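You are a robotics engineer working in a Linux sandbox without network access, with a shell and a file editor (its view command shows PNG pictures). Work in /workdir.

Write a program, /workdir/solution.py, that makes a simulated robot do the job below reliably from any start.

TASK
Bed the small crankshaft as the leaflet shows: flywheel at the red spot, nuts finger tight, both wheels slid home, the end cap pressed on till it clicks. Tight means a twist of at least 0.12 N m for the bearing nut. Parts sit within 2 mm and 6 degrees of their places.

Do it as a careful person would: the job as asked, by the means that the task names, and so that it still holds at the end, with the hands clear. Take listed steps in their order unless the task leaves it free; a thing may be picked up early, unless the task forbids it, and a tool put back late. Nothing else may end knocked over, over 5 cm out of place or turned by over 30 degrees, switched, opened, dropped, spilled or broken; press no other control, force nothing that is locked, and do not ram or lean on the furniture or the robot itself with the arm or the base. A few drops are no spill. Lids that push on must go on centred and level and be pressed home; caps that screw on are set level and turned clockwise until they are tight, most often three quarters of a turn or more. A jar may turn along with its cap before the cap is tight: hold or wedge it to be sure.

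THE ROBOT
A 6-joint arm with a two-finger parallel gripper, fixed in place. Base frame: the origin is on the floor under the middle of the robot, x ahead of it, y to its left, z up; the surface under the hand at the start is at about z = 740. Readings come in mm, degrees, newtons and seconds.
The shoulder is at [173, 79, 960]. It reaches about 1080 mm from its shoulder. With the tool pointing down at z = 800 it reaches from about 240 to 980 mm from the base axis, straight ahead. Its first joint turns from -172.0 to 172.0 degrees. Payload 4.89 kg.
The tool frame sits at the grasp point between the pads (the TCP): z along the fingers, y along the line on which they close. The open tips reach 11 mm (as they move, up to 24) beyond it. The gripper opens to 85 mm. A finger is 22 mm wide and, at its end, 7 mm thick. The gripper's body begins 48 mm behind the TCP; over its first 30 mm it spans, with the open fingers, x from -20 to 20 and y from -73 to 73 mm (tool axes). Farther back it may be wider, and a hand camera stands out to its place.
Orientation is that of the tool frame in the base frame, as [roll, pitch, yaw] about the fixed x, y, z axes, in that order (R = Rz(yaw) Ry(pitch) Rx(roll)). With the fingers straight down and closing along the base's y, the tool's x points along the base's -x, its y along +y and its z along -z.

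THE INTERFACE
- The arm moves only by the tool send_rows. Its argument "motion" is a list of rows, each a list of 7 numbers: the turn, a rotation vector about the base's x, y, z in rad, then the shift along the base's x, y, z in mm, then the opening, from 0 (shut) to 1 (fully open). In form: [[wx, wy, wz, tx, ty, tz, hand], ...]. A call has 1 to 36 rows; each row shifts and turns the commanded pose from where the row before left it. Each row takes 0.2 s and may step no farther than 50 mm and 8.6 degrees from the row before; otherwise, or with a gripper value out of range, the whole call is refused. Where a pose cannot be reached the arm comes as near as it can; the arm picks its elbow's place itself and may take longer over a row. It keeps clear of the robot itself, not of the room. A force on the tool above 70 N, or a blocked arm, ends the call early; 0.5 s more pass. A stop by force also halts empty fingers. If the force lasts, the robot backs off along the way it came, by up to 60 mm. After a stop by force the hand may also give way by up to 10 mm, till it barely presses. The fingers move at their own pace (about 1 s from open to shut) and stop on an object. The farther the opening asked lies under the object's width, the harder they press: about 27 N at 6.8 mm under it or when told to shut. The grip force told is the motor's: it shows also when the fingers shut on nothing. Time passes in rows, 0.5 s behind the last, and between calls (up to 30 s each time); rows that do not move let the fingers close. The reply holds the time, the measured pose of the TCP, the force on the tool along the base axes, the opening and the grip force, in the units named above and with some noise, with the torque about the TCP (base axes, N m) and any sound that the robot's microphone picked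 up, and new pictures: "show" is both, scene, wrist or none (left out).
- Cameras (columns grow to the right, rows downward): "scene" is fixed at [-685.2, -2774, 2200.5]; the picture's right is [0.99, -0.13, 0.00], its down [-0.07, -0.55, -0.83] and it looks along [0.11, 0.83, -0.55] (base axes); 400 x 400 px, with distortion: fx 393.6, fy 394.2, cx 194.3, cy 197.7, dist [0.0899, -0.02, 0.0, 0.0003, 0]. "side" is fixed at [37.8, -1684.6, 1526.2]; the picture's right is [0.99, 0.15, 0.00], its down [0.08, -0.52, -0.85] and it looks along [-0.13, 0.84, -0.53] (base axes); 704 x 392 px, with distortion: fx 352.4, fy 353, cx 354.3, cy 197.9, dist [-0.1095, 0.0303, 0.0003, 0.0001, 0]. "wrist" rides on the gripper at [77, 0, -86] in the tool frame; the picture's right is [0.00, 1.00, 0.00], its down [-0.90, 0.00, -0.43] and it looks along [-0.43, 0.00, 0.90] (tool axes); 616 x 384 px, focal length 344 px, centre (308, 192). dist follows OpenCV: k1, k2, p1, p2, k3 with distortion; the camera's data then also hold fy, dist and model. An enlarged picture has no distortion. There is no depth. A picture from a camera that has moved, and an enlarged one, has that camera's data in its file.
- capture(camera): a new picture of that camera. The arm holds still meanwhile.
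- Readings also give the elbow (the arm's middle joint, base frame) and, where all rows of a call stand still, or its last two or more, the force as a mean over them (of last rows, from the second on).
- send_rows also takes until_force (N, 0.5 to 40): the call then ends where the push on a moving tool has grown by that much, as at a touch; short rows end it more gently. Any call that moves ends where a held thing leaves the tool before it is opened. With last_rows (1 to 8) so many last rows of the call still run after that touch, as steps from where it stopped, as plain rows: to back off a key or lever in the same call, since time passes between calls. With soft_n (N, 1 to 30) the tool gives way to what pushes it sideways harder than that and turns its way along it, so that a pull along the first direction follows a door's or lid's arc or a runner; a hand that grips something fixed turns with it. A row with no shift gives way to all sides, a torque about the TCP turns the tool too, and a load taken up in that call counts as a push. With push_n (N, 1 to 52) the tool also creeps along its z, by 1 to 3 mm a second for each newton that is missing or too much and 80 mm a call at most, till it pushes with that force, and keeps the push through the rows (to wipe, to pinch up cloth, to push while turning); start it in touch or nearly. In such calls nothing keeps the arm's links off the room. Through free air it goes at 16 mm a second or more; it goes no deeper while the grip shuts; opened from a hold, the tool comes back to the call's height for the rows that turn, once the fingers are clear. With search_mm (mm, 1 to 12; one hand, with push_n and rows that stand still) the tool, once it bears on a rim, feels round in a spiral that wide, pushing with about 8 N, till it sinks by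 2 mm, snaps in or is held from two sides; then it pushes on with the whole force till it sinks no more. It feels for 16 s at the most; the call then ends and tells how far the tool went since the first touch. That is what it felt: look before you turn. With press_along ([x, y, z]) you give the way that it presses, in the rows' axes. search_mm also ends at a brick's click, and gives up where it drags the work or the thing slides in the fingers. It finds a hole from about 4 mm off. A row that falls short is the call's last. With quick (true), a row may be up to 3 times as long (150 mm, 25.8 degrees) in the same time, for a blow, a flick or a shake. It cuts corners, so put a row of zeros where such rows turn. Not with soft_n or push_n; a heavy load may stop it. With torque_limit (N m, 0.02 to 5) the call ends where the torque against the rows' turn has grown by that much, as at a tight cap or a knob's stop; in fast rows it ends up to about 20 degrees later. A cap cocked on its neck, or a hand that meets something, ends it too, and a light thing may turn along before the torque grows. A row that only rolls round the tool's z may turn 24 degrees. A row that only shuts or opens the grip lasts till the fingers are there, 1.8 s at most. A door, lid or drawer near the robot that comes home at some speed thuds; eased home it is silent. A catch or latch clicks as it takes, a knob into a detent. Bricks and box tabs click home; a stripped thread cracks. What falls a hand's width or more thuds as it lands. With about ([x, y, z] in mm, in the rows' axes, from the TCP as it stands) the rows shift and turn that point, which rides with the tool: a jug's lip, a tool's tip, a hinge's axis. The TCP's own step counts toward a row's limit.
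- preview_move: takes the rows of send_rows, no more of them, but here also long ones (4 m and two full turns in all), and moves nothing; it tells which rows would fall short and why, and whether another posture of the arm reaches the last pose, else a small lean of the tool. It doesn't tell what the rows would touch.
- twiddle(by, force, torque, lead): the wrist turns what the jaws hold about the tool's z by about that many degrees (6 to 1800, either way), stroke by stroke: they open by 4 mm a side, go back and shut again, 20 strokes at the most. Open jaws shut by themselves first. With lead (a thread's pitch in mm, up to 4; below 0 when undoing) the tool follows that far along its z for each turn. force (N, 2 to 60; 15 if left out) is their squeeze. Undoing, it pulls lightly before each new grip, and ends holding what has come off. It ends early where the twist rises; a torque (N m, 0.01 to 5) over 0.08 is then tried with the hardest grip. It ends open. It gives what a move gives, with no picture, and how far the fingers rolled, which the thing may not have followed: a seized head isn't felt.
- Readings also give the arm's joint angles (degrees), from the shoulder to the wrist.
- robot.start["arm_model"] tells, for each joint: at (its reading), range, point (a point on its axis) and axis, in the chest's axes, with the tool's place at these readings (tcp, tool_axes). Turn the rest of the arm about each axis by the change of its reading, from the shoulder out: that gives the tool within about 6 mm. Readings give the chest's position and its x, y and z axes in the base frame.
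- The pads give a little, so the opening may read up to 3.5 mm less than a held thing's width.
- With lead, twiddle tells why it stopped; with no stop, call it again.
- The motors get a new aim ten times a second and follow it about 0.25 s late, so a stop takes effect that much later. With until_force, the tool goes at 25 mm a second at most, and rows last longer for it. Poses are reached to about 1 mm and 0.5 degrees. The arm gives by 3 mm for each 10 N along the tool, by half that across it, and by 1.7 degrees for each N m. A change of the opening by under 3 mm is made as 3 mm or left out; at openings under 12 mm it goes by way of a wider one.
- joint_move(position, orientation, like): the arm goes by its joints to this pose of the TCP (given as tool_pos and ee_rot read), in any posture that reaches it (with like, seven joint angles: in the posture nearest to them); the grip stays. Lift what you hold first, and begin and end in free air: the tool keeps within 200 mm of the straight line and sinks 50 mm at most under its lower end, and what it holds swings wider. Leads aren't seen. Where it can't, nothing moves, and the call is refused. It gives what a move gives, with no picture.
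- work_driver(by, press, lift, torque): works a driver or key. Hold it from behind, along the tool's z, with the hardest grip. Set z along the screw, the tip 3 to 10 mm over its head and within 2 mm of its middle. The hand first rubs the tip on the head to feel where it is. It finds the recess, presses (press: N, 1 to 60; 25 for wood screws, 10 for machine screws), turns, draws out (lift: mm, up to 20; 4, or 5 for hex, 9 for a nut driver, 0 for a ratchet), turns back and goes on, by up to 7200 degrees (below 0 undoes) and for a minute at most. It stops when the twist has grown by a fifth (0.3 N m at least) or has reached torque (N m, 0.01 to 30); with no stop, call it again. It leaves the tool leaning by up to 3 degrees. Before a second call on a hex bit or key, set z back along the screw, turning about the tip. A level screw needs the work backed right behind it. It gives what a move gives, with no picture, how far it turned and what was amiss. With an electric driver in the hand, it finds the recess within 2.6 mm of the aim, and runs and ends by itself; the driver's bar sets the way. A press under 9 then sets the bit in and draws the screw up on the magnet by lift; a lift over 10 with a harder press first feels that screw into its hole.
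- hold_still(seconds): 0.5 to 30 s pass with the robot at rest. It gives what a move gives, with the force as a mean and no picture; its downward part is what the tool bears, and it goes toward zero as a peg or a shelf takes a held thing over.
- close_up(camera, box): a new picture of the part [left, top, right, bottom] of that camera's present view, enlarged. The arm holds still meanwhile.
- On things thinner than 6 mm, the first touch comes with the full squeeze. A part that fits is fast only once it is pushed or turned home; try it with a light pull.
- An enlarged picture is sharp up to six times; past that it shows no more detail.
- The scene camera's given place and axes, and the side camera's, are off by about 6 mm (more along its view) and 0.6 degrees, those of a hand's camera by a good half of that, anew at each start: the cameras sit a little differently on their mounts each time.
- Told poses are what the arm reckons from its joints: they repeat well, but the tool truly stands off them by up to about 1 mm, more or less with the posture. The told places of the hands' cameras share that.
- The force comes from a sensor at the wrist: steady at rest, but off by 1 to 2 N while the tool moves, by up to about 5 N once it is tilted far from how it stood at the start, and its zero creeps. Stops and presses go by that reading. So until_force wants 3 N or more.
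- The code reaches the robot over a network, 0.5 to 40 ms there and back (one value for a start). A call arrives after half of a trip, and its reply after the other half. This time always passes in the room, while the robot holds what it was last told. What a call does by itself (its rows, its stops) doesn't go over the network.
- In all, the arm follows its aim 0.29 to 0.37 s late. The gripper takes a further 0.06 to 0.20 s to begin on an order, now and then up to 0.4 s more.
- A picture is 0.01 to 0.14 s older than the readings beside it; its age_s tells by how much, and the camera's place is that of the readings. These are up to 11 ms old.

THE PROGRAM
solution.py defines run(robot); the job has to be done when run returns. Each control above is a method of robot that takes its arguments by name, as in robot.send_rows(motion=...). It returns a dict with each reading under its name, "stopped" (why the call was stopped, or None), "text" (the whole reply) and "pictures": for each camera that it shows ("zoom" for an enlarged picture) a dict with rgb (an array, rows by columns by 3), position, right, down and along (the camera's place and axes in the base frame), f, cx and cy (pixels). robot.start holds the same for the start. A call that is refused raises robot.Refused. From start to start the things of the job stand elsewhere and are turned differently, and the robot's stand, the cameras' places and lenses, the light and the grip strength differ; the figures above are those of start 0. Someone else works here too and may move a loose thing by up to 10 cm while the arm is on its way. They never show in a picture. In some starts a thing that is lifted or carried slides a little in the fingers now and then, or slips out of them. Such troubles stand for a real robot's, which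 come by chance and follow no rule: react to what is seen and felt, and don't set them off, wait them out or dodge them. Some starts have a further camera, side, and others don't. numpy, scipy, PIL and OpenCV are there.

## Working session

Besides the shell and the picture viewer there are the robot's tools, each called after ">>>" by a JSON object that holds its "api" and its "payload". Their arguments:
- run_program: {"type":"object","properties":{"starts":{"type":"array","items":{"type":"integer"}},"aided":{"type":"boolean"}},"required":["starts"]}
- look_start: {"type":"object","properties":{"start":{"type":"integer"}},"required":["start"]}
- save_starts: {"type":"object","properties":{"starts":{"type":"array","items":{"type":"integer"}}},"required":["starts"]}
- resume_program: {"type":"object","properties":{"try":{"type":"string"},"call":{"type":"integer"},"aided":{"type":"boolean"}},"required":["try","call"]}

Start 0 reads:
clock: 0.0
tool_pos: [486.9, -377.1, 1047.5]
ee_rot: [-180.0, 0.0, 180.0]
ft_force: [0.0, 0.0, 0.0]
wrist_torque: [0.0, 0.0, 0.0]
width: 85.2
gripper_force: 0.0
joint angles: [-55.1, 9.7, 0.0, 93.5, 103.2, 90.0, -55.1]
elbow: [107.1, -55.0, 1379.1]
chest position: [-0.1, 0.2, 960.0]
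chest axes: [[1.0, 0.0, 0.0], [0.0, 1.0, 0.0], [0.0, 0.0, 1.0]]
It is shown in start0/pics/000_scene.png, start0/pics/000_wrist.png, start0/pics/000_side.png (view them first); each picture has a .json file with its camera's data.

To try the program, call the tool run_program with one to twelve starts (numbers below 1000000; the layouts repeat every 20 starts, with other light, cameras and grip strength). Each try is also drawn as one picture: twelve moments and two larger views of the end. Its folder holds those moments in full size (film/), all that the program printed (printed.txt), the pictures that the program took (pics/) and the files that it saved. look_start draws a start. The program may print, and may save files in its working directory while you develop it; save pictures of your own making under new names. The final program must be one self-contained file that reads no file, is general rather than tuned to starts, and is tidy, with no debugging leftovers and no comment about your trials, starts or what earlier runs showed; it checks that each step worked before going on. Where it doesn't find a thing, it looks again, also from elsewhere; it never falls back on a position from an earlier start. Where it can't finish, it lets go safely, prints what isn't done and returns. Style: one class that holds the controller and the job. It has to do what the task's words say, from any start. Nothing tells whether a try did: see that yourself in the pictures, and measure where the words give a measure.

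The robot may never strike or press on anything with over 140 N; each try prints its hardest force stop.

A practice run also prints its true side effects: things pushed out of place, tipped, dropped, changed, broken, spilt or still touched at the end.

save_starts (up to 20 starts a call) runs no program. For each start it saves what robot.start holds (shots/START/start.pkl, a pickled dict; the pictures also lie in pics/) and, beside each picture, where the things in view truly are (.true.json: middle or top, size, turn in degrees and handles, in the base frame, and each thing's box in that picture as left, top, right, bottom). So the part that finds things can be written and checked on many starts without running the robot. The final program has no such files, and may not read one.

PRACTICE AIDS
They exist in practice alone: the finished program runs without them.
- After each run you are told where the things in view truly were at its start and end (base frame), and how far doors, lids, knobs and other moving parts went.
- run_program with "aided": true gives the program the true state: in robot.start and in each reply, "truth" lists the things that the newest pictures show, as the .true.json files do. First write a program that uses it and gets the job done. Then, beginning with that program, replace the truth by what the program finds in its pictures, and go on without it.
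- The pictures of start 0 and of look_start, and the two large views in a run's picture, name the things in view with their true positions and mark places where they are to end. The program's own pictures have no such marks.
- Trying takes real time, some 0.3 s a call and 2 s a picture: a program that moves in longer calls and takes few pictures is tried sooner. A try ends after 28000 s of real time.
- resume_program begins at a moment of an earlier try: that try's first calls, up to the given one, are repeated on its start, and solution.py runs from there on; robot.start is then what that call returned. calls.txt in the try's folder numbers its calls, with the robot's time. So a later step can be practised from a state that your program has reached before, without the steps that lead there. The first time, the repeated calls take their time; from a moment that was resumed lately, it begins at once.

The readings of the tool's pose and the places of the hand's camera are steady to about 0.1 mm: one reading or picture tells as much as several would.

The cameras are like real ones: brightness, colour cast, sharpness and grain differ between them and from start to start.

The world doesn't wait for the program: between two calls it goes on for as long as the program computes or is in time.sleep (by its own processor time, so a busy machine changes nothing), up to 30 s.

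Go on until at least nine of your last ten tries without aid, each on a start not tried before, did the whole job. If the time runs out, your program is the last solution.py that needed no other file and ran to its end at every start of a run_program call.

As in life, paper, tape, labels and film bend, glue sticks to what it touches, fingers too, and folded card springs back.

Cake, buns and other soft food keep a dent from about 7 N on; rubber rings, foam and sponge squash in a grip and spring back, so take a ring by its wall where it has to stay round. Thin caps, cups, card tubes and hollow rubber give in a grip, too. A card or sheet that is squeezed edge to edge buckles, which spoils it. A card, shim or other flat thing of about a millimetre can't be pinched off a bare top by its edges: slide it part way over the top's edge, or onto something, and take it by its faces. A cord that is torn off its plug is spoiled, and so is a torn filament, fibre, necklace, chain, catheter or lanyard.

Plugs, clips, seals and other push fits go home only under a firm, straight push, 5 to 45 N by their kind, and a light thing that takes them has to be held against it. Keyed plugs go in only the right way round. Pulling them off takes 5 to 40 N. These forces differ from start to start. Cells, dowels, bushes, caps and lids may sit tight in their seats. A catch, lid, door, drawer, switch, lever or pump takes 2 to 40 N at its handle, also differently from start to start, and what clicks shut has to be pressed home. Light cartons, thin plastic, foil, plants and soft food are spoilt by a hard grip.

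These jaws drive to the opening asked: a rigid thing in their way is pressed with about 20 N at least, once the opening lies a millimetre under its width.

```bash
cd /workdir; ls -laR . | head -50; for f in start0/pics/*.json; do echo $f; cat $f; echo; done; nproc; free -g; python3 -V; pip list 2>/dev/null
```

```text
.:
total 16
drwxr-xr-x  4 agent agent 4096 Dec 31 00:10 .
drwxr-xr-x 22 root  root  4096 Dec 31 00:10 ..
drwxr-xr-x  2 agent agent 4096 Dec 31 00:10 pics
drwxr-xr-x  3 agent agent 4096 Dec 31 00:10 start0

./pics:
total 8
drwxr-xr-x 2 agent agent 4096 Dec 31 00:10 .
drwxr-xr-x 4 agent agent 4096 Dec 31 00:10 ..

./start0:
total 12
drwxr-xr-x 3 agent agent 4096 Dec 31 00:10 .
drwxr-xr-x 4 agent agent 4096 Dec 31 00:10 ..
drwxr-xr-x 2 agent agent 4096 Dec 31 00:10 pics

./start0/pics:
total 960
drwxr-xr-x 2 agent agent   4096 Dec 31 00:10 .
drwxr-xr-x 3 agent agent   4096 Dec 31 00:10 ..
-rw-r--r-- 1 agent agent    272 Jan  1  1970 000_scene.json
-rw-r--r-- 1 agent agent 228272 Jan  1  1970 000_scene.png
-rw-r--r-- 1 agent agent    274 Jan  1  1970 000_side.json
-rw-r--r-- 1 agent agent 429150 Jan  1  1970 000_side.png
-rw-r--r-- 1 agent agent    190 Jan  1  1970 000_wrist.json
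-rw-r--r-- 1 agent agent 299096 Jan  1  1970 000_wrist.png
start0/pics/000_scene.json
{"position": [-685.2, -2774.0, 2200.5], "right": [0.9916, -0.1297, 0.0], "down": [-0.0714, -0.5459, -0.8348], "along": [0.1083, 0.8278, -0.5505], "f": 393.6, "cx": 194.3, "cy": 197.7, "fy": 394.2, "dist": [0.0899, -0.02, 0.0, 0.0003, 0], "model": "radial", "age_s": 0.078}
start0/pics/000_side.json
{"position": [37.8, -1684.6, 1526.2], "right": [0.9883, 0.1528, 0.0], "down": [0.0811, -0.5243, -0.8477], "along": [-0.1295, 0.8377, -0.5305], "f": 352.4, "cx": 354.3, "cy": 197.9, "fy": 353.0, "dist": [-0.1095, 0.0303, 0.0003, 0.0001, 0], "model": "radial", "age_s": 0.086}
start0/pics/000_wrist.json
{"position": [410.3, -376.6, 1132.9], "right": [-0.0022, 1.0, -0.0004], "down": [0.9029, 0.0022, 0.43], "along": [0.43, 0.0007, -0.9029], "f": 344.0, "cx": 308.0, "cy": 192.0, "age_s": 0.04}
2
               total        used        free      shared  buff/cache   available
Mem:               3           0           3           0           0           3
Swap:              0           0           0
Python 3.13.15
```

View /workdir/start0/pics/000_scene.png

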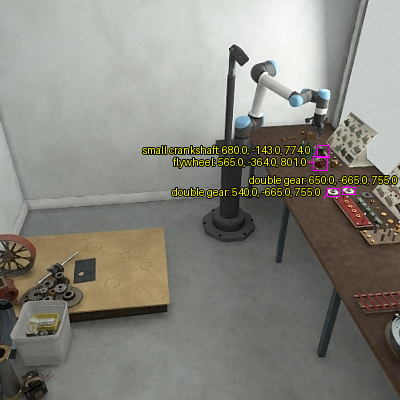

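View /workdir/start0/pics/000_wrist.png

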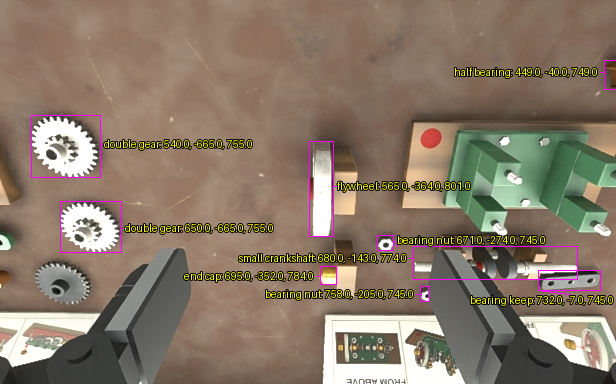

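View /workdir/start0/pics/000_side.png

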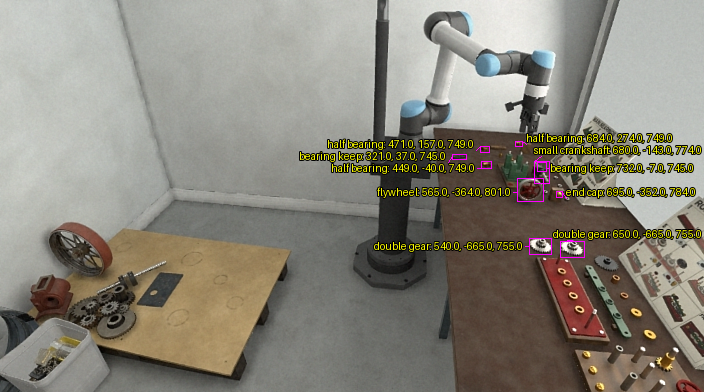

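>>> {"api": "save_starts", "payload": {"starts": [0,1,2,3,4,5,6,7,8,9,10,11,12,13,14,15,16,17,18,19]}}

```text
shots/0: start.pkl, pics/000_scene.true.json, pics/000_wrist.true.json, pics/000_side.true.json
shots/1: start.pkl, pics/000_scene.true.json, pics/000_wrist.true.json, pics/000_side.true.json
shots/2: start.pkl, 
shots/3: start.pkl, 
shots/4: start.pkl, 
shots/5: start.pkl, 
shots/6: start.pkl, 
shots/7: start.pkl, pics/000_scene.true.json, pics/000_wrist.true.json, pics/000_side.true.json
shots/8: start.pkl, 
shots/9: start.pkl, pics/000_scene.true.json, pics/000_wrist.true.json, pics/000_side.true.json
shots/10: start.pkl, 
shots/11: start.pkl, pics/000_scene.true.json, pics/000_wrist.true.json, pics/000_side.true.json
shots/12: start.pkl, 
shots/13: start.pkl, pics/000_scene.true.json, pics/000_wrist.true.json, pics/000_side.true.json
shots/14: start.pkl, 
shots/15: start.pkl, 
shots/16: start.pkl, pics/000_scene.true.json, pics/000_wrist.true.json, pics/000_side.true.json
shots/17: start.pkl, pics/000_scene.true.json, pics/000_wrist.true.json, pics/000_side.true.json
shots/18: start.pkl, 
shots/19: start.pkl, 
```

>>> {"api": "look_start", "payload": {"start": 1}}

```text
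clock: 0.0
tool_pos: [560.3, 22.4, 1079.7]
ee_rot: [180.0, 0.0, -180.0]
ft_force: [0.0, 0.0, 0.0]
wrist_torque: [0.0, 0.0, 0.0]
width: 85.2
gripper_force: 0.1
joint angles: [-12.9, -0.6, 0.0, 99.9, 99.3, 90.0, -12.9]
elbow: [56.9, 8.0, 1384.9]
chest position: [0.1, -0.1, 960.1]
chest axes: [[1.0, 0.0, 0.0], [0.0, 1.0, 0.0], [0.0, 0.0, 1.0]]
pictures: runs/002_start1/pics/000_scene.png, runs/002_start1/pics/000_wrist.png, runs/002_start1/pics/000_side.png
```

```bash
cd /workdir; ls -R shots/0 shots/2 runs; cat shots/0/pics/000_wrist.true.json; echo; cat shots/0/pics/000_side.true.json; python3 -c "
import pickle
d=pickle.load(open('shots/0/start.pkl','rb'))
for k,v in d.items():
    if k=='pictures':
        for c,p in v.items(): print(c,{a:(b if a!='rgb' else b.shape) for a,b in p.items()})
    else: print(k,v)
"
```

```text
runs:
002_start1

runs/002_start1:
pics

runs/002_start1/pics:
000_scene.json
000_scene.png
000_side.json
000_side.png
000_wrist.json
000_wrist.png

shots/0:
pics
start.pkl

shots/0/pics:
000_scene.json
000_scene.png
000_scene.true.json
000_side.json
000_side.png
000_side.true.json
000_wrist.json
000_wrist.png
000_wrist.true.json

shots/2:
pics
start.pkl

shots/2/pics:
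000_scene.json
000_scene.png
000_side.json
000_side.png
000_wrist.json
000_wrist.png
{"time_s": 0.0, "things": [{"name": "small crankshaft", "centre": [680.0, -143.0, 774.0], "size": [47.0, 28.0, 202.0], "yaw": 180.0, "tilt": 90, "foot_top_z": [748.0, 799.0], "box": [413, 246, 577, 279]}, {"name": "half bearing", "centre": [684.0, 274.0, 749.0], "size": [28.0, 33.0, 18.0], "yaw": -148.0, "tilt": 0, "foot_top_z": [740.0, 758.0]}, {"name": "bearing keep", "centre": [732.0, -7.0, 745.0], "size": [78.0, 22.0, 10.0], "yaw": -84.0, "tilt": 0, "foot_top_z": [740.0, 750.0], "box": [538, 270, 600, 290]}, {"name": "half bearing", "centre": [449.0, -40.0, 749.0], "size": [28.0, 33.0, 18.0], "yaw": 35.0, "tilt": 0, "foot_top_z": [740.0, 758.0], "box": [604, 60, 616, 89]}, {"name": "half bearing", "centre": [471.0, 157.0, 749.0], "size": [28.0, 33.0, 18.0], "yaw": -65.0, "tilt": 180, "foot_top_z": [740.0, 758.0]}, {"name": "bearing keep", "centre": [321.0, 37.0, 745.0], "size": [78.0, 22.0, 10.0], "yaw": 30.0, "tilt": 0, "foot_top_z": [740.0, 750.0]}, {"name": "flywheel", "centre": [565.0, -364.0, 801.0], "size": [100.0, 100.0, 24.0], "yaw": 90.0, "tilt": 90, "foot_top_z": [751.0, 851.0], "box": [309, 141, 333, 236]}, {"name": "bearing nut", "centre": [671.0, -274.0, 745.0], "size": [17.0, 20.0, 11.0], "yaw": 97.0, "tilt": 0, "foot_top_z": [740.0, 751.0], "box": [377, 235, 393, 250]}, {"name": "bearing nut", "centre": [758.0, -205.0, 745.0], "size": [17.0, 20.0, 11.0], "yaw": -59.0, "tilt": 0, "foot_top_z": [740.0, 751.0], "box": [420, 286, 429, 301]}, {"name": "end cap", "centre": [695.0, -352.0, 784.0], "size": [22.0, 22.0, 20.0], "yaw": 90.0, "tilt": 91, "foot_top_z": [773.0, 795.0], "box": [320, 266, 336, 284]}, {"name": "double gear", "centre": [540.0, -665.0, 755.0], "size": [75.0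, 75.0, 31.0], "yaw": -90.0, "tilt": 0, "foot_top_z": [740.0, 771.0], "box": [31, 115, 100, 177]}, {"name": "double gear", "centre": [650.0, -665.0, 755.0], "size": [75.0, 75.0, 31.0], "yaw": -90.0, "tilt": 0, "foot_top_z": [740.0, 771.0], "box": [60, 201, 121, 252]}]}
{"time_s": 0.0, "things": [{"name": "small crankshaft", "centre": [680.0, -143.0, 774.0], "size": [47.0, 28.0, 202.0], "yaw": 180.0, "tilt": 90, "foot_top_z": [748.0, 799.0], "box": [534, 161, 549, 183]}, {"name": "half bearing", "centre": [684.0, 274.0, 749.0], "size": [28.0, 33.0, 18.0], "yaw": -148.0, "tilt": 0, "foot_top_z": [740.0, 758.0], "box": [515, 141, 522, 146]}, {"name": "bearing keep", "centre": [732.0, -7.0, 745.0], "size": [78.0, 22.0, 10.0], "yaw": -84.0, "tilt": 0, "foot_top_z": [740.0, 750.0], "box": [537, 162, 546, 171]}, {"name": "half bearing", "centre": [449.0, -40.0, 749.0], "size": [28.0, 33.0, 18.0], "yaw": 35.0, "tilt": 0, "foot_top_z": [740.0, 758.0], "box": [481, 161, 491, 168]}, {"name": "half bearing", "centre": [471.0, 157.0, 749.0], "size": [28.0, 33.0, 18.0], "yaw": -65.0, "tilt": 180, "foot_top_z": [740.0, 758.0], "box": [480, 146, 489, 152]}, {"name": "bearing keep", "centre": [321.0, 37.0, 745.0], "size": [78.0, 22.0, 10.0], "yaw": 30.0, "tilt": 0, "foot_top_z": [740.0, 750.0], "box": [452, 154, 466, 159]}, {"name": "flywheel", "centre": [565.0, -364.0, 801.0], "size": [100.0, 100.0, 24.0], "yaw": 90.0, "tilt": 90, "foot_top_z": [751.0, 851.0], "box": [517, 178, 543, 201]}, {"name": "bearing nut", "centre": [671.0, -274.0, 745.0], "size": [17.0, 20.0, 11.0], "yaw": 97.0, "tilt": 0, "foot_top_z": [740.0, 751.0]}, {"name": "bearing nut", "centre": [758.0, -205.0, 745.0], "size": [17.0, 20.0, 11.0], "yaw": -59.0, "tilt": 0, "foot_top_z": [740.0, 751.0]}, {"name": "end cap",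 "centre": [695.0, -352.0, 784.0], "size": [22.0, 22.0, 20.0], "yaw": 90.0, "tilt": 91, "foot_top_z": [773.0, 795.0], "box": [556, 191, 562, 197]}, {"name": "double gear", "centre": [540.0, -665.0, 755.0], "size": [75.0, 75.0, 31.0], "yaw": -90.0, "tilt": 0, "foot_top_z": [740.0, 771.0], "box": [529, 238, 551, 254]}, {"name": "double gear", "centre": [650.0, -665.0, 755.0], "size": [75.0, 75.0, 31.0], "yaw": -90.0, "tilt": 0, "foot_top_z": [740.0, 771.0], "box": [560, 241, 584, 257]}]}stopped None
text clock: 0.0
tool_pos: [486.9, -377.1, 1047.5]
ee_rot: [-180.0, 0.0, 180.0]
ft_force: [0.0, 0.0, 0.0]
wrist_torque: [0.0, 0.0, 0.0]
width: 85.2
gripper_force: 0.0
joint angles: [-55.1, 9.7, 0.0, 93.5, 103.2, 90.0, -55.1]
elbow: [107.1, -55.0, 1379.1]
chest position: [-0.1, 0.2, 960.0]
chest axes: [[1.0, 0.0, 0.0], [0.0, 1.0, 0.0], [0.0, 0.0, 1.0]]
clock 0.0
tool_pos [486.9, -377.1, 1047.5]
ee_rot [-180.0, 0.0, 180.0]
ft_force [0.0, 0.0, 0.0]
wrist_torque [0.0, 0.0, 0.0]
width 85.2
gripper_force 0.0
joint angles [-55.1, 9.7, 0.0, 93.5, 103.2, 90.0, -55.1]
elbow [107.1, -55.0, 1379.1]
chest position [-0.1, 0.2, 960.0]
chest axes [[1.0, 0.0, 0.0], [0.0, 1.0, 0.0], [0.0, 0.0, 1.0]]
scene {'position': array([ -685.2, -2774. ,  2200.5]), 'right': array([ 0.9916, -0.1297,  0.    ]), 'down': array([-0.0714, -0.5459, -0.8348]), 'along': array([ 0.1083,  0.8278, -0.5505]), 'f': 393.6, 'cx': 194.3, 'cy': 197.7, 'fy': 394.2, 'dist': array([ 0.0899, -0.02  ,  0.    ,  0.0003,  0.    ]), 'model': 'radial', 'age_s': 0.078, 'rgb': (400, 400, 3)}
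wrist {'position': array([ 410.3, -376.6, 1132.9]), 'right': array([-2.2e-03,  1.0e+00, -4.0e-04]), 'down': array([0.9029, 0.0022, 0.43  ]), 'along': array([ 4.300e-01,  7.000e-04, -9.029e-01]), 'f': 344.0, 'cx': 308.0, 'cy': 192.0, 'age_s': 0.04, 'rgb': (384, 616, 3)}
side {'position': array([   37.8, -1684.6,  1526.2]), 'right': array([0.9883, 0.1528, 0.    ]), 'down': array([ 0.0811, -0.5243, -0.8477]), 'along': array([-0.1295,  0.8377, -0.5305]), 'f': 352.4, 'cx': 354.3, 'cy': 197.9, 'fy': 353.0, 'dist': array([-1.095e-01,  3.030e-02,  3.000e-04,  1.000e-04,  0.000e+00]), 'model': 'radial', 'age_s': 0.086, 'rgb': (392, 704, 3)}
arm_model {'at': [-55.07, 9.73, 0.0, 93.46, 103.22, 89.99, -55.05], 'range': [[-170.0, 170.0], [-95.0, 112.0], [0.0, 0.0], [2.0, 164.0], [-66.0, 273.0], [-170.0, 170.0], [-175.0, 175.0]], 'point': [[60.0, 0.0, 0.0], [173.1, 79.0, 0.0], [173.1, 79.0, 0.0], [106.9, -54.9, 418.9], [325.4, -367.8, 329.5], [429.5, -295.1, 329.5], [486.8, -377.1, 229.6]], 'axis': [[0.0, 0.0, 1.0], [0.8199, 0.5725, 0.0], [0.0, 0.0, 0.0], [0.8199, 0.5725, 0.0], [-0.8199, -0.5725, 0.0], [-0.5725, 0.8199, -0.0007], [0.0005, -0.0005, -1.0]], 'slides': [False, False, False, False, False, False, False], 'tcp': [486.9, -377.2, 87.5], 'tool_axes': [[-1.0, 0.0004, -0.0005], [0.0004, 1.0, -0.0005], [0.0005, -0.0005, -1.0]]}
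```

View /workdir/runs/002_start1/pics/000_wrist.png

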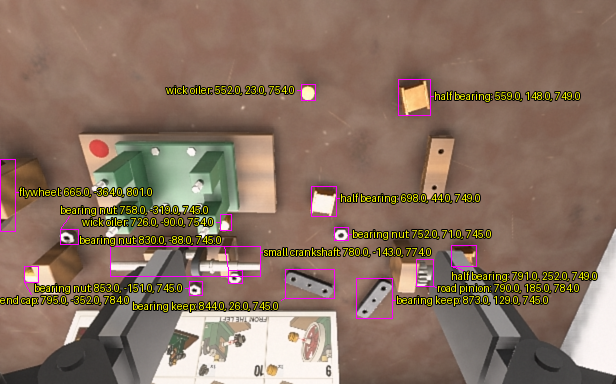

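View /workdir/runs/002_start1/pics/000_side.png

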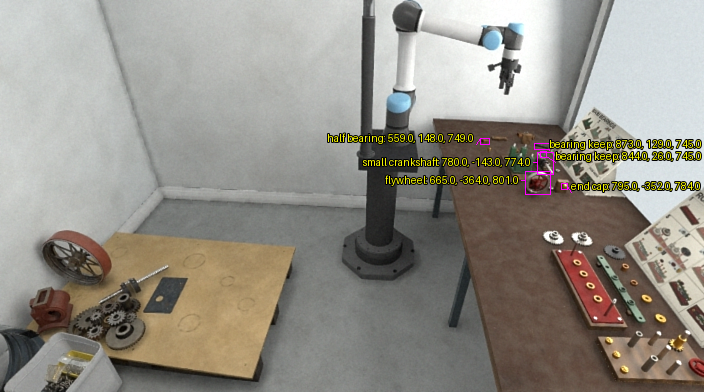

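```bash
cd /workdir; mkdir -p dev; python3 - <<'E'
import json,glob
for s in [0,1,7,9,11,13,16,17]:
    seen={}
    for f in glob.glob(f'shots/{s}/pics/*.true.json'):
        for t in json.load(open(f))['things']:
            seen[(t['name'],tuple(t['centre']))]=t
    print('start',s)
    for k,t in sorted(seen.items()):
        print('  ',t['name'],t['centre'],t['size'],t['yaw'],t['tilt'],t['foot_top_z'],{a:b for a,b in t.items() if a not in('name','centre','size','yaw','tilt','foot_top_z','box')})
import pickle
for s in range(20):
    d=pickle.load(open(f'shots/{s}/start.pkl','rb'))
    print(s,d['tool_pos'],d['ee_rot'],d['chest position'],list(d['pictures']),d['pictures']['wrist']['f'],d['pictures']['wrist']['rgb'].shape,d['pictures']['wrist']['position']-d['tool_pos'], d['arm_model']['point'][1])
E
python3 - <<'E'
from PIL import Image
W=Image.new('RGB',(616*3,384*4))
for g in range(2):
    W=Image.new('RGB',(616*3,384*4))
    for i in range(10):
        W.paste(Image.open(f'/workdir/shots/{g*10+i}/pics/000_wrist.png'),(616*(i%3),384*(i//3)))
    W.save(f'/workdir/dev/all{g}.png')
E
```

```text
start 0
   bearing keep [321.0, 37.0, 745.0] [78.0, 22.0, 10.0] 30.0 0 [740.0, 750.0] {}
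   bearing keep [732.0, -7.0, 745.0] [78.0, 22.0, 10.0] -84.0 0 [740.0, 750.0] {}
   bearing nut [671.0, -274.0, 745.0] [17.0, 20.0, 11.0] 97.0 0 [740.0, 751.0] {}
   bearing nut [758.0, -205.0, 745.0] [17.0, 20.0, 11.0] -59.0 0 [740.0, 751.0] {}
   double gear [540.0, -665.0, 755.0] [75.0, 75.0, 31.0] -90.0 0 [740.0, 771.0] {}
   double gear [650.0, -665.0, 755.0] [75.0, 75.0, 31.0] -90.0 0 [740.0, 771.0] {}
   end cap [695.0, -352.0, 784.0] [22.0, 22.0, 20.0] 90.0 91 [773.0, 795.0] {}
   flywheel [565.0, -364.0, 801.0] [100.0, 100.0, 24.0] 90.0 90 [751.0, 851.0] {}
   half bearing [449.0, -40.0, 749.0] [28.0, 33.0, 18.0] 35.0 0 [740.0, 758.0] {}
   half bearing [471.0, 157.0, 749.0] [28.0, 33.0, 18.0] -65.0 180 [740.0, 758.0] {}
   half bearing [684.0, 274.0, 749.0] [28.0, 33.0, 18.0] -148.0 0 [740.0, 758.0] {}
   small crankshaft [680.0, -143.0, 774.0] [47.0, 28.0, 202.0] 180.0 90 [748.0, 799.0] {}
start 1
   bearing keep [844.0, 26.0, 745.0] [78.0, 22.0, 10.0] 65.0 0 [740.0, 750.0] {}
   bearing keep [873.0, 129.0, 745.0] [78.0, 22.0, 10.0] -28.0 0 [740.0, 750.0] {}
   bearing nut [752.0, 71.0, 745.0] [17.0, 20.0, 11.0] 150.0 0 [740.0, 751.0] {}
   bearing nut [758.0, -319.0, 745.0] [17.0, 20.0, 11.0] -62.0 0 [740.0, 751.0] {}
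   bearing nut [830.0, -88.0, 745.0] [17.0, 20.0, 11.0] 86.0 0 [740.0, 751.0] {}
   bearing nut [853.0, -151.0, 745.0] [17.0, 20.0, 11.0] 52.0 0 [740.0, 751.0] {}
   end cap [795.0, -352.0, 784.0] [22.0, 22.0, 20.0] 90.0 91 [773.0, 795.0] {}
   flywheel [665.0, -364.0, 801.0] [100.0, 100.0, 24.0] 90.0 90 [751.0, 851.0] {}
   half bearing [559.0, 148.0, 749.0] [28.0, 33.0, 18.0] -72.0 180 [740.0, 758.0] {}
   half bearing [698.0, 44.0, 749.0] [28.0, 33.0, 18.0] -99.0 180 [740.0, 758.0] {}
   half bearing [791.0, 252.0, 749.0] [28.0, 33.0, 18.0] -85.0 0 [740.0, 758.0] {}
   road pinion [790.0, 185.0, 784.0] [36.0, 36.0, 24.0] -90.0 90 [766.0, 802.0] {}
   small crankshaft [780.0, -143.0, 774.0] [47.0, 28.0, 202.0] 180.0 90 [748.0, 799.0] {}
   wick oiler [552.0, 23.0, 754.0] [16.0, 16.0, 28.0] 114.0 0 [740.0, 768.0] {}
   wick oiler [726.0, -90.0, 754.0] [16.0, 16.0, 28.0] -21.0 0 [740.0, 768.0] {}
start 7
   bearing keep [713.0, 213.0, 745.0] [78.0, 22.0, 10.0] -87.0 0 [740.0, 750.0] {}
   bearing keep [778.0, 62.0, 745.0] [78.0, 22.0, 10.0] 46.0 0 [740.0, 750.0] {}
   bearing nut [782.0, -411.0, 745.0] [17.0, 20.0, 11.0] -85.0 0 [740.0, 751.0] {}
   bearing nut [815.0, -8.0, 745.0] [17.0, 20.0, 11.0] 140.0 0 [740.0, 751.0] {}
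   bearing nut [834.0, -186.0, 745.0] [17.0, 20.0, 11.0] -53.0 0 [740.0, 751.0] {}
   end cap [795.0, -402.0, 784.0] [22.0, 22.0, 20.0] 90.0 91 [773.0, 795.0] {}
   flywheel [665.0, -414.0, 801.0] [100.0, 100.0, 24.0] 90.0 90 [751.0, 851.0] {}
   half bearing [400.0, 30.0, 749.0] [28.0, 33.0, 18.0] 122.0 0 [740.0, 758.0] {}
   half bearing [619.0, -25.0, 749.0] [28.0, 33.0, 18.0] -60.0 180 [740.0, 758.0] {}
   half bearing [635.0, 73.0, 749.0] [28.0, 33.0, 18.0] -123.0 180 [740.0, 758.0] {}
   half bearing [967.0, 104.0, 749.0] [28.0, 33.0, 18.0] -147.0 0 [740.0, 758.0] {}
   small crankshaft [780.0, -193.0, 774.0] [47.0, 28.0, 202.0] -180.0 90 [748.0, 799.0] {}
start 9
   bearing keep [833.0, -81.0, 745.0] [78.0, 22.0, 10.0] -129.0 0 [740.0, 750.0] {}
   bearing keep [857.0, -150.0, 745.0] [78.0, 22.0, 10.0] 62.0 0 [740.0, 750.0] {}
   bearing nut [433.0, -653.0, 745.0] [17.0, 20.0, 11.0] 8.0 0 [740.0, 751.0] {}
   bearing nut [606.0, -579.0, 745.0] [17.0, 20.0, 11.0] -46.0 0 [740.0, 751.0] {}
   double gear [124.0, -781.0, 755.0] [75.0, 75.0, 31.0] -135.0 0 [740.0, 771.0] {}
   double gear [202.0, -859.0, 755.0] [75.0, 75.0, 31.0] -135.0 0 [740.0, 771.0] {}
   end cap [454.0, -670.0, 784.0] [22.0, 22.0, 20.0] 45.0 91 [773.0, 795.0] {}
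   flywheel [354.0, -587.0, 801.0] [100.0, 100.0, 24.0] 45.0 90 [751.0, 851.0] {}
   half bearing [563.0, -255.0, 749.0] [28.0, 33.0, 18.0] -135.0 180 [740.0, 758.0] {}
   half bearing [734.0, -367.0, 749.0] [28.0, 33.0, 18.0] -119.0 180 [740.0, 758.0] {}
   half bearing [801.0, -228.0, 749.0] [28.0, 33.0, 18.0] 179.0 0 [740.0, 758.0] {}
   half bearing [888.0, -317.0, 749.0] [28.0, 33.0, 18.0] 86.0 0 [740.0, 758.0] {}
   road pinion [830.0, -287.0, 784.0] [36.0, 36.0, 24.0] -135.0 90 [766.0, 802.0] {}
   small crankshaft [592.0, -511.0, 774.0] [47.0, 28.0, 202.0] 135.0 90 [748.0, 799.0] {}
   wick oiler [496.0, -242.0, 754.0] [16.0, 16.0, 28.0] -169.0 0 [740.0, 768.0] {}
start 11
   bearing keep [458.0, 385.0, 745.0] [78.0, 22.0, 10.0] -174.0 0 [740.0, 750.0] {}
   bearing keep [703.0, 357.0, 745.0] [78.0, 22.0, 10.0] 177.0 0 [740.0, 750.0] {}
   bearing nut [714.0, 186.0, 745.0] [17.0, 20.0, 11.0] -45.0 0 [740.0, 751.0] {}
   bearing nut [736.0, -154.0, 745.0] [17.0, 20.0, 11.0] -137.0 0 [740.0, 751.0] {}
   bearing nut [815.0, 139.0, 745.0] [17.0, 20.0, 11.0] -112.0 0 [740.0, 751.0] {}
   end cap [745.0, -202.0, 784.0] [22.0, 22.0, 20.0] 90.0 91 [773.0, 795.0] {}
   flywheel [615.0, -214.0, 801.0] [100.0, 100.0, 24.0] 90.0 90 [751.0, 851.0] {}
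   half bearing [522.0, 209.0, 749.0] [28.0, 33.0, 18.0] -90.0 180 [740.0, 758.0] {}
   half bearing [581.0, 263.0, 749.0] [28.0, 33.0, 18.0] 127.0 0 [740.0, 758.0] {}
   half bearing [637.0, 171.0, 749.0] [28.0, 33.0, 18.0] -65.0 180 [740.0, 758.0] {}
   half bearing [800.0, 234.0, 749.0] [28.0, 33.0, 18.0] -171.0 0 [740.0, 758.0] {}
   road pinion [740.0, 335.0, 784.0] [36.0, 36.0, 24.0] -90.0 90 [766.0, 802.0] {}
   small crankshaft [730.0, 7.0, 774.0] [47.0, 28.0, 202.0] 180.0 90 [748.0, 799.0] {}
   wick oiler [676.0, 216.0, 754.0] [16.0, 16.0, 28.0] -8.0 0 [740.0, 768.0] {}
   wick oiler [696.0, 249.0, 754.0] [16.0, 16.0, 28.0] -87.0 0 [740.0, 768.0] {}
start 13
   bearing keep [430.0, -274.0, 745.0] [78.0, 22.0, 10.0] 152.0 0 [740.0, 750.0] {}
   bearing keep [756.0, 104.0, 745.0] [78.0, 22.0, 10.0] 0.0 0 [740.0, 750.0] {}
   bearing nut [777.0, -459.0, 745.0] [17.0, 20.0, 11.0] -135.0 0 [740.0, 751.0] {}
   flywheel [615.0, -514.0, 801.0] [100.0, 100.0, 24.0] 90.0 90 [751.0, 851.0] {}
   half bearing [495.0, -370.0, 749.0] [28.0, 33.0, 18.0] -89.0 0 [740.0, 758.0] {}
   half bearing [575.0, -79.0, 749.0] [28.0, 33.0, 18.0] -123.0 180 [740.0, 758.0] {}
   half bearing [670.0, -107.0, 749.0] [28.0, 33.0, 18.0] 109.0 0 [740.0, 758.0] {}
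   half bearing [734.0, -48.0, 749.0] [28.0, 33.0, 18.0] -61.0 180 [740.0, 758.0] {}
   road pinion [740.0, 35.0, 784.0] [36.0, 36.0, 24.0] -90.0 90 [766.0, 802.0] {}
   small crankshaft [730.0, -293.0, 774.0] [47.0, 28.0, 202.0] 180.0 90 [748.0, 799.0] {}
start 16
   bearing keep [705.0, 358.0, 745.0] [78.0, 22.0, 10.0] 84.0 0 [740.0, 750.0] {}
   bearing keep [804.0, 364.0, 745.0] [78.0, 22.0, 10.0] 79.0 0 [740.0, 750.0] {}
   bearing nut [793.0, 16.0, 745.0] [17.0, 20.0, 11.0] -99.0 0 [740.0, 751.0] {}
   bearing nut [796.0, -46.0, 745.0] [17.0, 20.0, 11.0] -87.0 0 [740.0, 751.0] {}
   bearing nut [802.0, 114.0, 745.0] [17.0, 20.0, 11.0] 10.0 0 [740.0, 751.0] {}
   end cap [745.0, -202.0, 784.0] [22.0, 22.0, 20.0] 90.0 91 [773.0, 795.0] {}
   flywheel [615.0, -214.0, 801.0] [100.0, 100.0, 24.0] 90.0 90 [751.0, 851.0] {}
   half bearing [612.0, 416.0, 749.0] [28.0, 33.0, 18.0] 65.0 0 [740.0, 758.0] {}
   half bearing [655.0, 182.0, 749.0] [28.0, 33.0, 18.0] -115.0 180 [740.0, 758.0] {}
   half bearing [684.0, -43.0, 749.0] [28.0, 33.0, 18.0] 177.0 0 [740.0, 758.0] {}
   half bearing [714.0, 229.0, 749.0] [28.0, 33.0, 18.0] -113.0 180 [740.0, 758.0] {}
   road pinion [740.0, 335.0, 784.0] [36.0, 36.0, 24.0] -90.0 90 [766.0, 802.0] {}
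   small crankshaft [730.0, 7.0, 774.0] [47.0, 28.0, 202.0] -180.0 90 [748.0, 799.0] {}
   wick oiler [533.0, 265.0, 754.0] [16.0, 16.0, 28.0] -112.0 0 [740.0, 768.0] {}
   wick oiler [752.0, 279.0, 754.0] [16.0, 16.0, 28.0] 125.0 0 [740.0, 768.0] {}
start 17
   bearing keep [587.0, 313.0, 745.0] [78.0, 22.0, 10.0] 5.0 0 [740.0, 750.0] {}
   bearing keep [736.0, 103.0, 745.0] [78.0, 22.0, 10.0] -68.0 0 [740.0, 750.0] {}
   bearing nut [662.0, -217.0, 745.0] [17.0, 20.0, 11.0] -176.0 0 [740.0, 751.0] {}
   bearing nut [737.0, 25.0, 745.0] [17.0, 20.0, 11.0] -122.0 0 [740.0, 751.0] {}
   bearing nut [741.0, -79.0, 745.0] [17.0, 20.0, 11.0] -39.0 0 [740.0, 751.0] {}
   end cap [695.0, -302.0, 784.0] [22.0, 22.0, 20.0] 90.0 91 [773.0, 795.0] {}
   flywheel [565.0, -314.0, 801.0] [100.0, 100.0, 24.0] 90.0 90 [751.0, 851.0] {}
   half bearing [424.0, -119.0, 749.0] [28.0, 33.0, 18.0] 13.0 0 [740.0, 758.0] {}
   half bearing [484.0, 112.0, 749.0] [28.0, 33.0, 18.0] -96.0 180 [740.0, 758.0] {}
   half bearing [503.0, 165.0, 749.0] [28.0, 33.0, 18.0] -86.0 180 [740.0, 758.0] {}
   half bearing [796.0, 200.0, 749.0] [28.0, 33.0, 18.0] -98.0 0 [740.0, 758.0] {}
   road pinion [690.0, 235.0, 784.0] [36.0, 36.0, 24.0] -90.0 90 [766.0, 802.0] {}
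   small crankshaft [680.0, -93.0, 774.0] [47.0, 28.0, 202.0] -180.0 90 [748.0, 799.0] {}
   wick oiler [396.0, 128.0, 754.0] [16.0, 16.0, 28.0] 18.0 0 [740.0, 768.0] {}
   wick oiler [746.0, 177.0, 754.0] [16.0, 16.0, 28.0] -52.0 0 [740.0, 768.0] {}
0 [486.9, -377.1, 1047.5] [-180.0, 0.0, 180.0] [-0.1, 0.2, 960.0] ['scene', 'wrist', 'side'] 344.0 (384, 616, 3) [-76.6   0.5  85.4] [173.1, 79.0, 0.0]
1 [560.3, 22.4, 1079.7] [180.0, 0.0, -180.0] [0.1, -0.1, 960.1] ['scene', 'wrist', 'side'] 344.0 (384, 616, 3) [-76.7   0.7  85.4] [90.9, 134.5, 0.0]
2 [560.2, -19.1, 1080.1] [-180.0, 0.0, 180.0] [-0.1, -0.1, 960.1] ['scene', 'wrist', 'side'] 344.0 (384, 616, 3) [-77.5  -0.8  84.9] [102.0, 131.4, 0.0]
3 [604.7, 195.3, 1065.5] [180.0, 0.0, 180.0] [-0.0, 0.0, 960.0] ['scene', 'wrist', 'side'] 344.0 (384, 616, 3) [-76.    0.5  85. ] [44.8, 137.2, 0.0]
4 [383.4, 211.1, 1101.4] [-180.0, 0.1, -180.0] [-0.1, -0.2, 959.9] ['scene', 'wrist', 'side'] 344.0 (384, 616, 3) [-76.1  -0.3  85. ] [29.4, 134.6, 0.0]
5 [279.8, -358.0, 1027.9] [179.9, 0.0, 179.9] [-0.0, 0.1, 960.2] ['scene', 'wrist', 'side'] 344.0 (384, 616, 3) [-77.8   0.3  85. ] [194.5, 31.0, 0.0]
6 [525.6, 194.5, 1084.5] [180.0, -0.1, -180.0] [-0.0, -0.0, 959.9] ['scene', 'wrist', 'side'] 344.0 (384, 616, 3) [-76.9  -0.6  85.6] [42.5, 136.9, 0.0]
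7 [407.1, -200.0, 1035.5] [-179.8, -0.1, -179.9] [-0.1, 0.0, 960.0] ['scene', 'wrist', 'side'] 344.0 (384, 616, 3) [-76.2  -0.8  85.3] [164.7, 89.8, 0.0]
8 [536.9, 161.5, 1067.1] [179.8, -0.1, -179.9] [0.2, 0.0, 960.0] ['scene', 'wrist', 'side'] 344.0 (384, 616, 3) [-77.9  -0.1  85.4] [52.4, 137.8, 0.0]
9 [157.9, -604.3, 1029.3] [-179.9, 0.1, 180.0] [0.0, -0.1, 960.0] ['scene', 'wrist', 'side'] 344.0 (384, 616, 3) [-77.    1.2  85.2] [197.7, -8.3, 0.0]
10 [552.2, 94.8, 1049.7] [-180.0, 0.0, 180.0] [-0.1, -0.0, 960.1] ['scene', 'wrist', 'side'] 344.0 (384, 616, 3) [-76.2   0.4  85.4] [71.1, 137.6, 0.0]
11 [558.8, 264.8, 1051.7] [180.0, 0.1, 180.0] [0.0, -0.3, 960.0] ['scene', 'wrist', 'side'] 344.0 (384, 616, 3) [-77.7  -0.7  85. ] [26.1, 133.8, 0.0]
12 [234.4, -421.5, 1115.7] [180.0, 0.0, -179.9] [-0.0, -0.0, 959.9] ['scene', 'wrist', 'side'] 344.0 (384, 616, 3) [-77.9  -0.9  85.3] [197.4, 12.9, 0.0]
13 [188.5, -504.2, 1129.3] [180.0, 0.0, 180.0] [-0.2, -0.1, 960.0] ['scene', 'wrist', 'side'] 344.0 (384, 616, 3) [-76.5   0.5  85.3] [198.0, -1.5, 0.0]
14 [601.8, -198.9, 1053.5] [180.0, 0.0, -179.9] [0.1, -0.0, 960.1] ['scene', 'wrist', 'side'] 344.0 (384, 616, 3) [-77.5   0.5  85.1] [136.4, 114.9, 0.0]
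15 [470.5, 279.6, 1078.2] [-180.0, 0.0, -180.0] [0.2, -0.0, 960.0] ['scene', 'wrist', 'side'] 344.0 (384, 616, 3) [-76.2  -0.9  84.9] [16.0, 130.8, 0.0]
16 [517.1, 51.3, 1122.2] [179.9, 0.2, -179.9] [0.1, -0.0, 960.1] ['scene', 'wrist', 'side'] 344.0 (384, 616, 3) [-76.6  -0.7  85.2] [85.4, 135.6, 0.0]
17 [496.5, -174.7, 1121.2] [180.0, 0.0, 179.9] [0.1, -0.0, 960.0] ['scene', 'wrist', 'side'] 344.0 (384, 616, 3) [-77.7   0.4  85.1] [145.8, 108.1, 0.0]
18 [445.8, 274.3, 1112.0] [179.9, 0.1, 179.9] [-0.2, 0.1, 959.8] ['scene', 'wrist', 'side'] 344.0 (384, 616, 3) [-76.1   0.1  84.6] [15.1, 130.5, 0.0]
19 [392.3, 276.0, 1062.3] [-180.0, -0.1, 180.0] [-0.0, -0.1, 959.9] ['scene', 'wrist', 'side'] 344.0 (384, 616, 3) [-75.8   0.4  85.7] [9.3, 128.3, 0.0]
```

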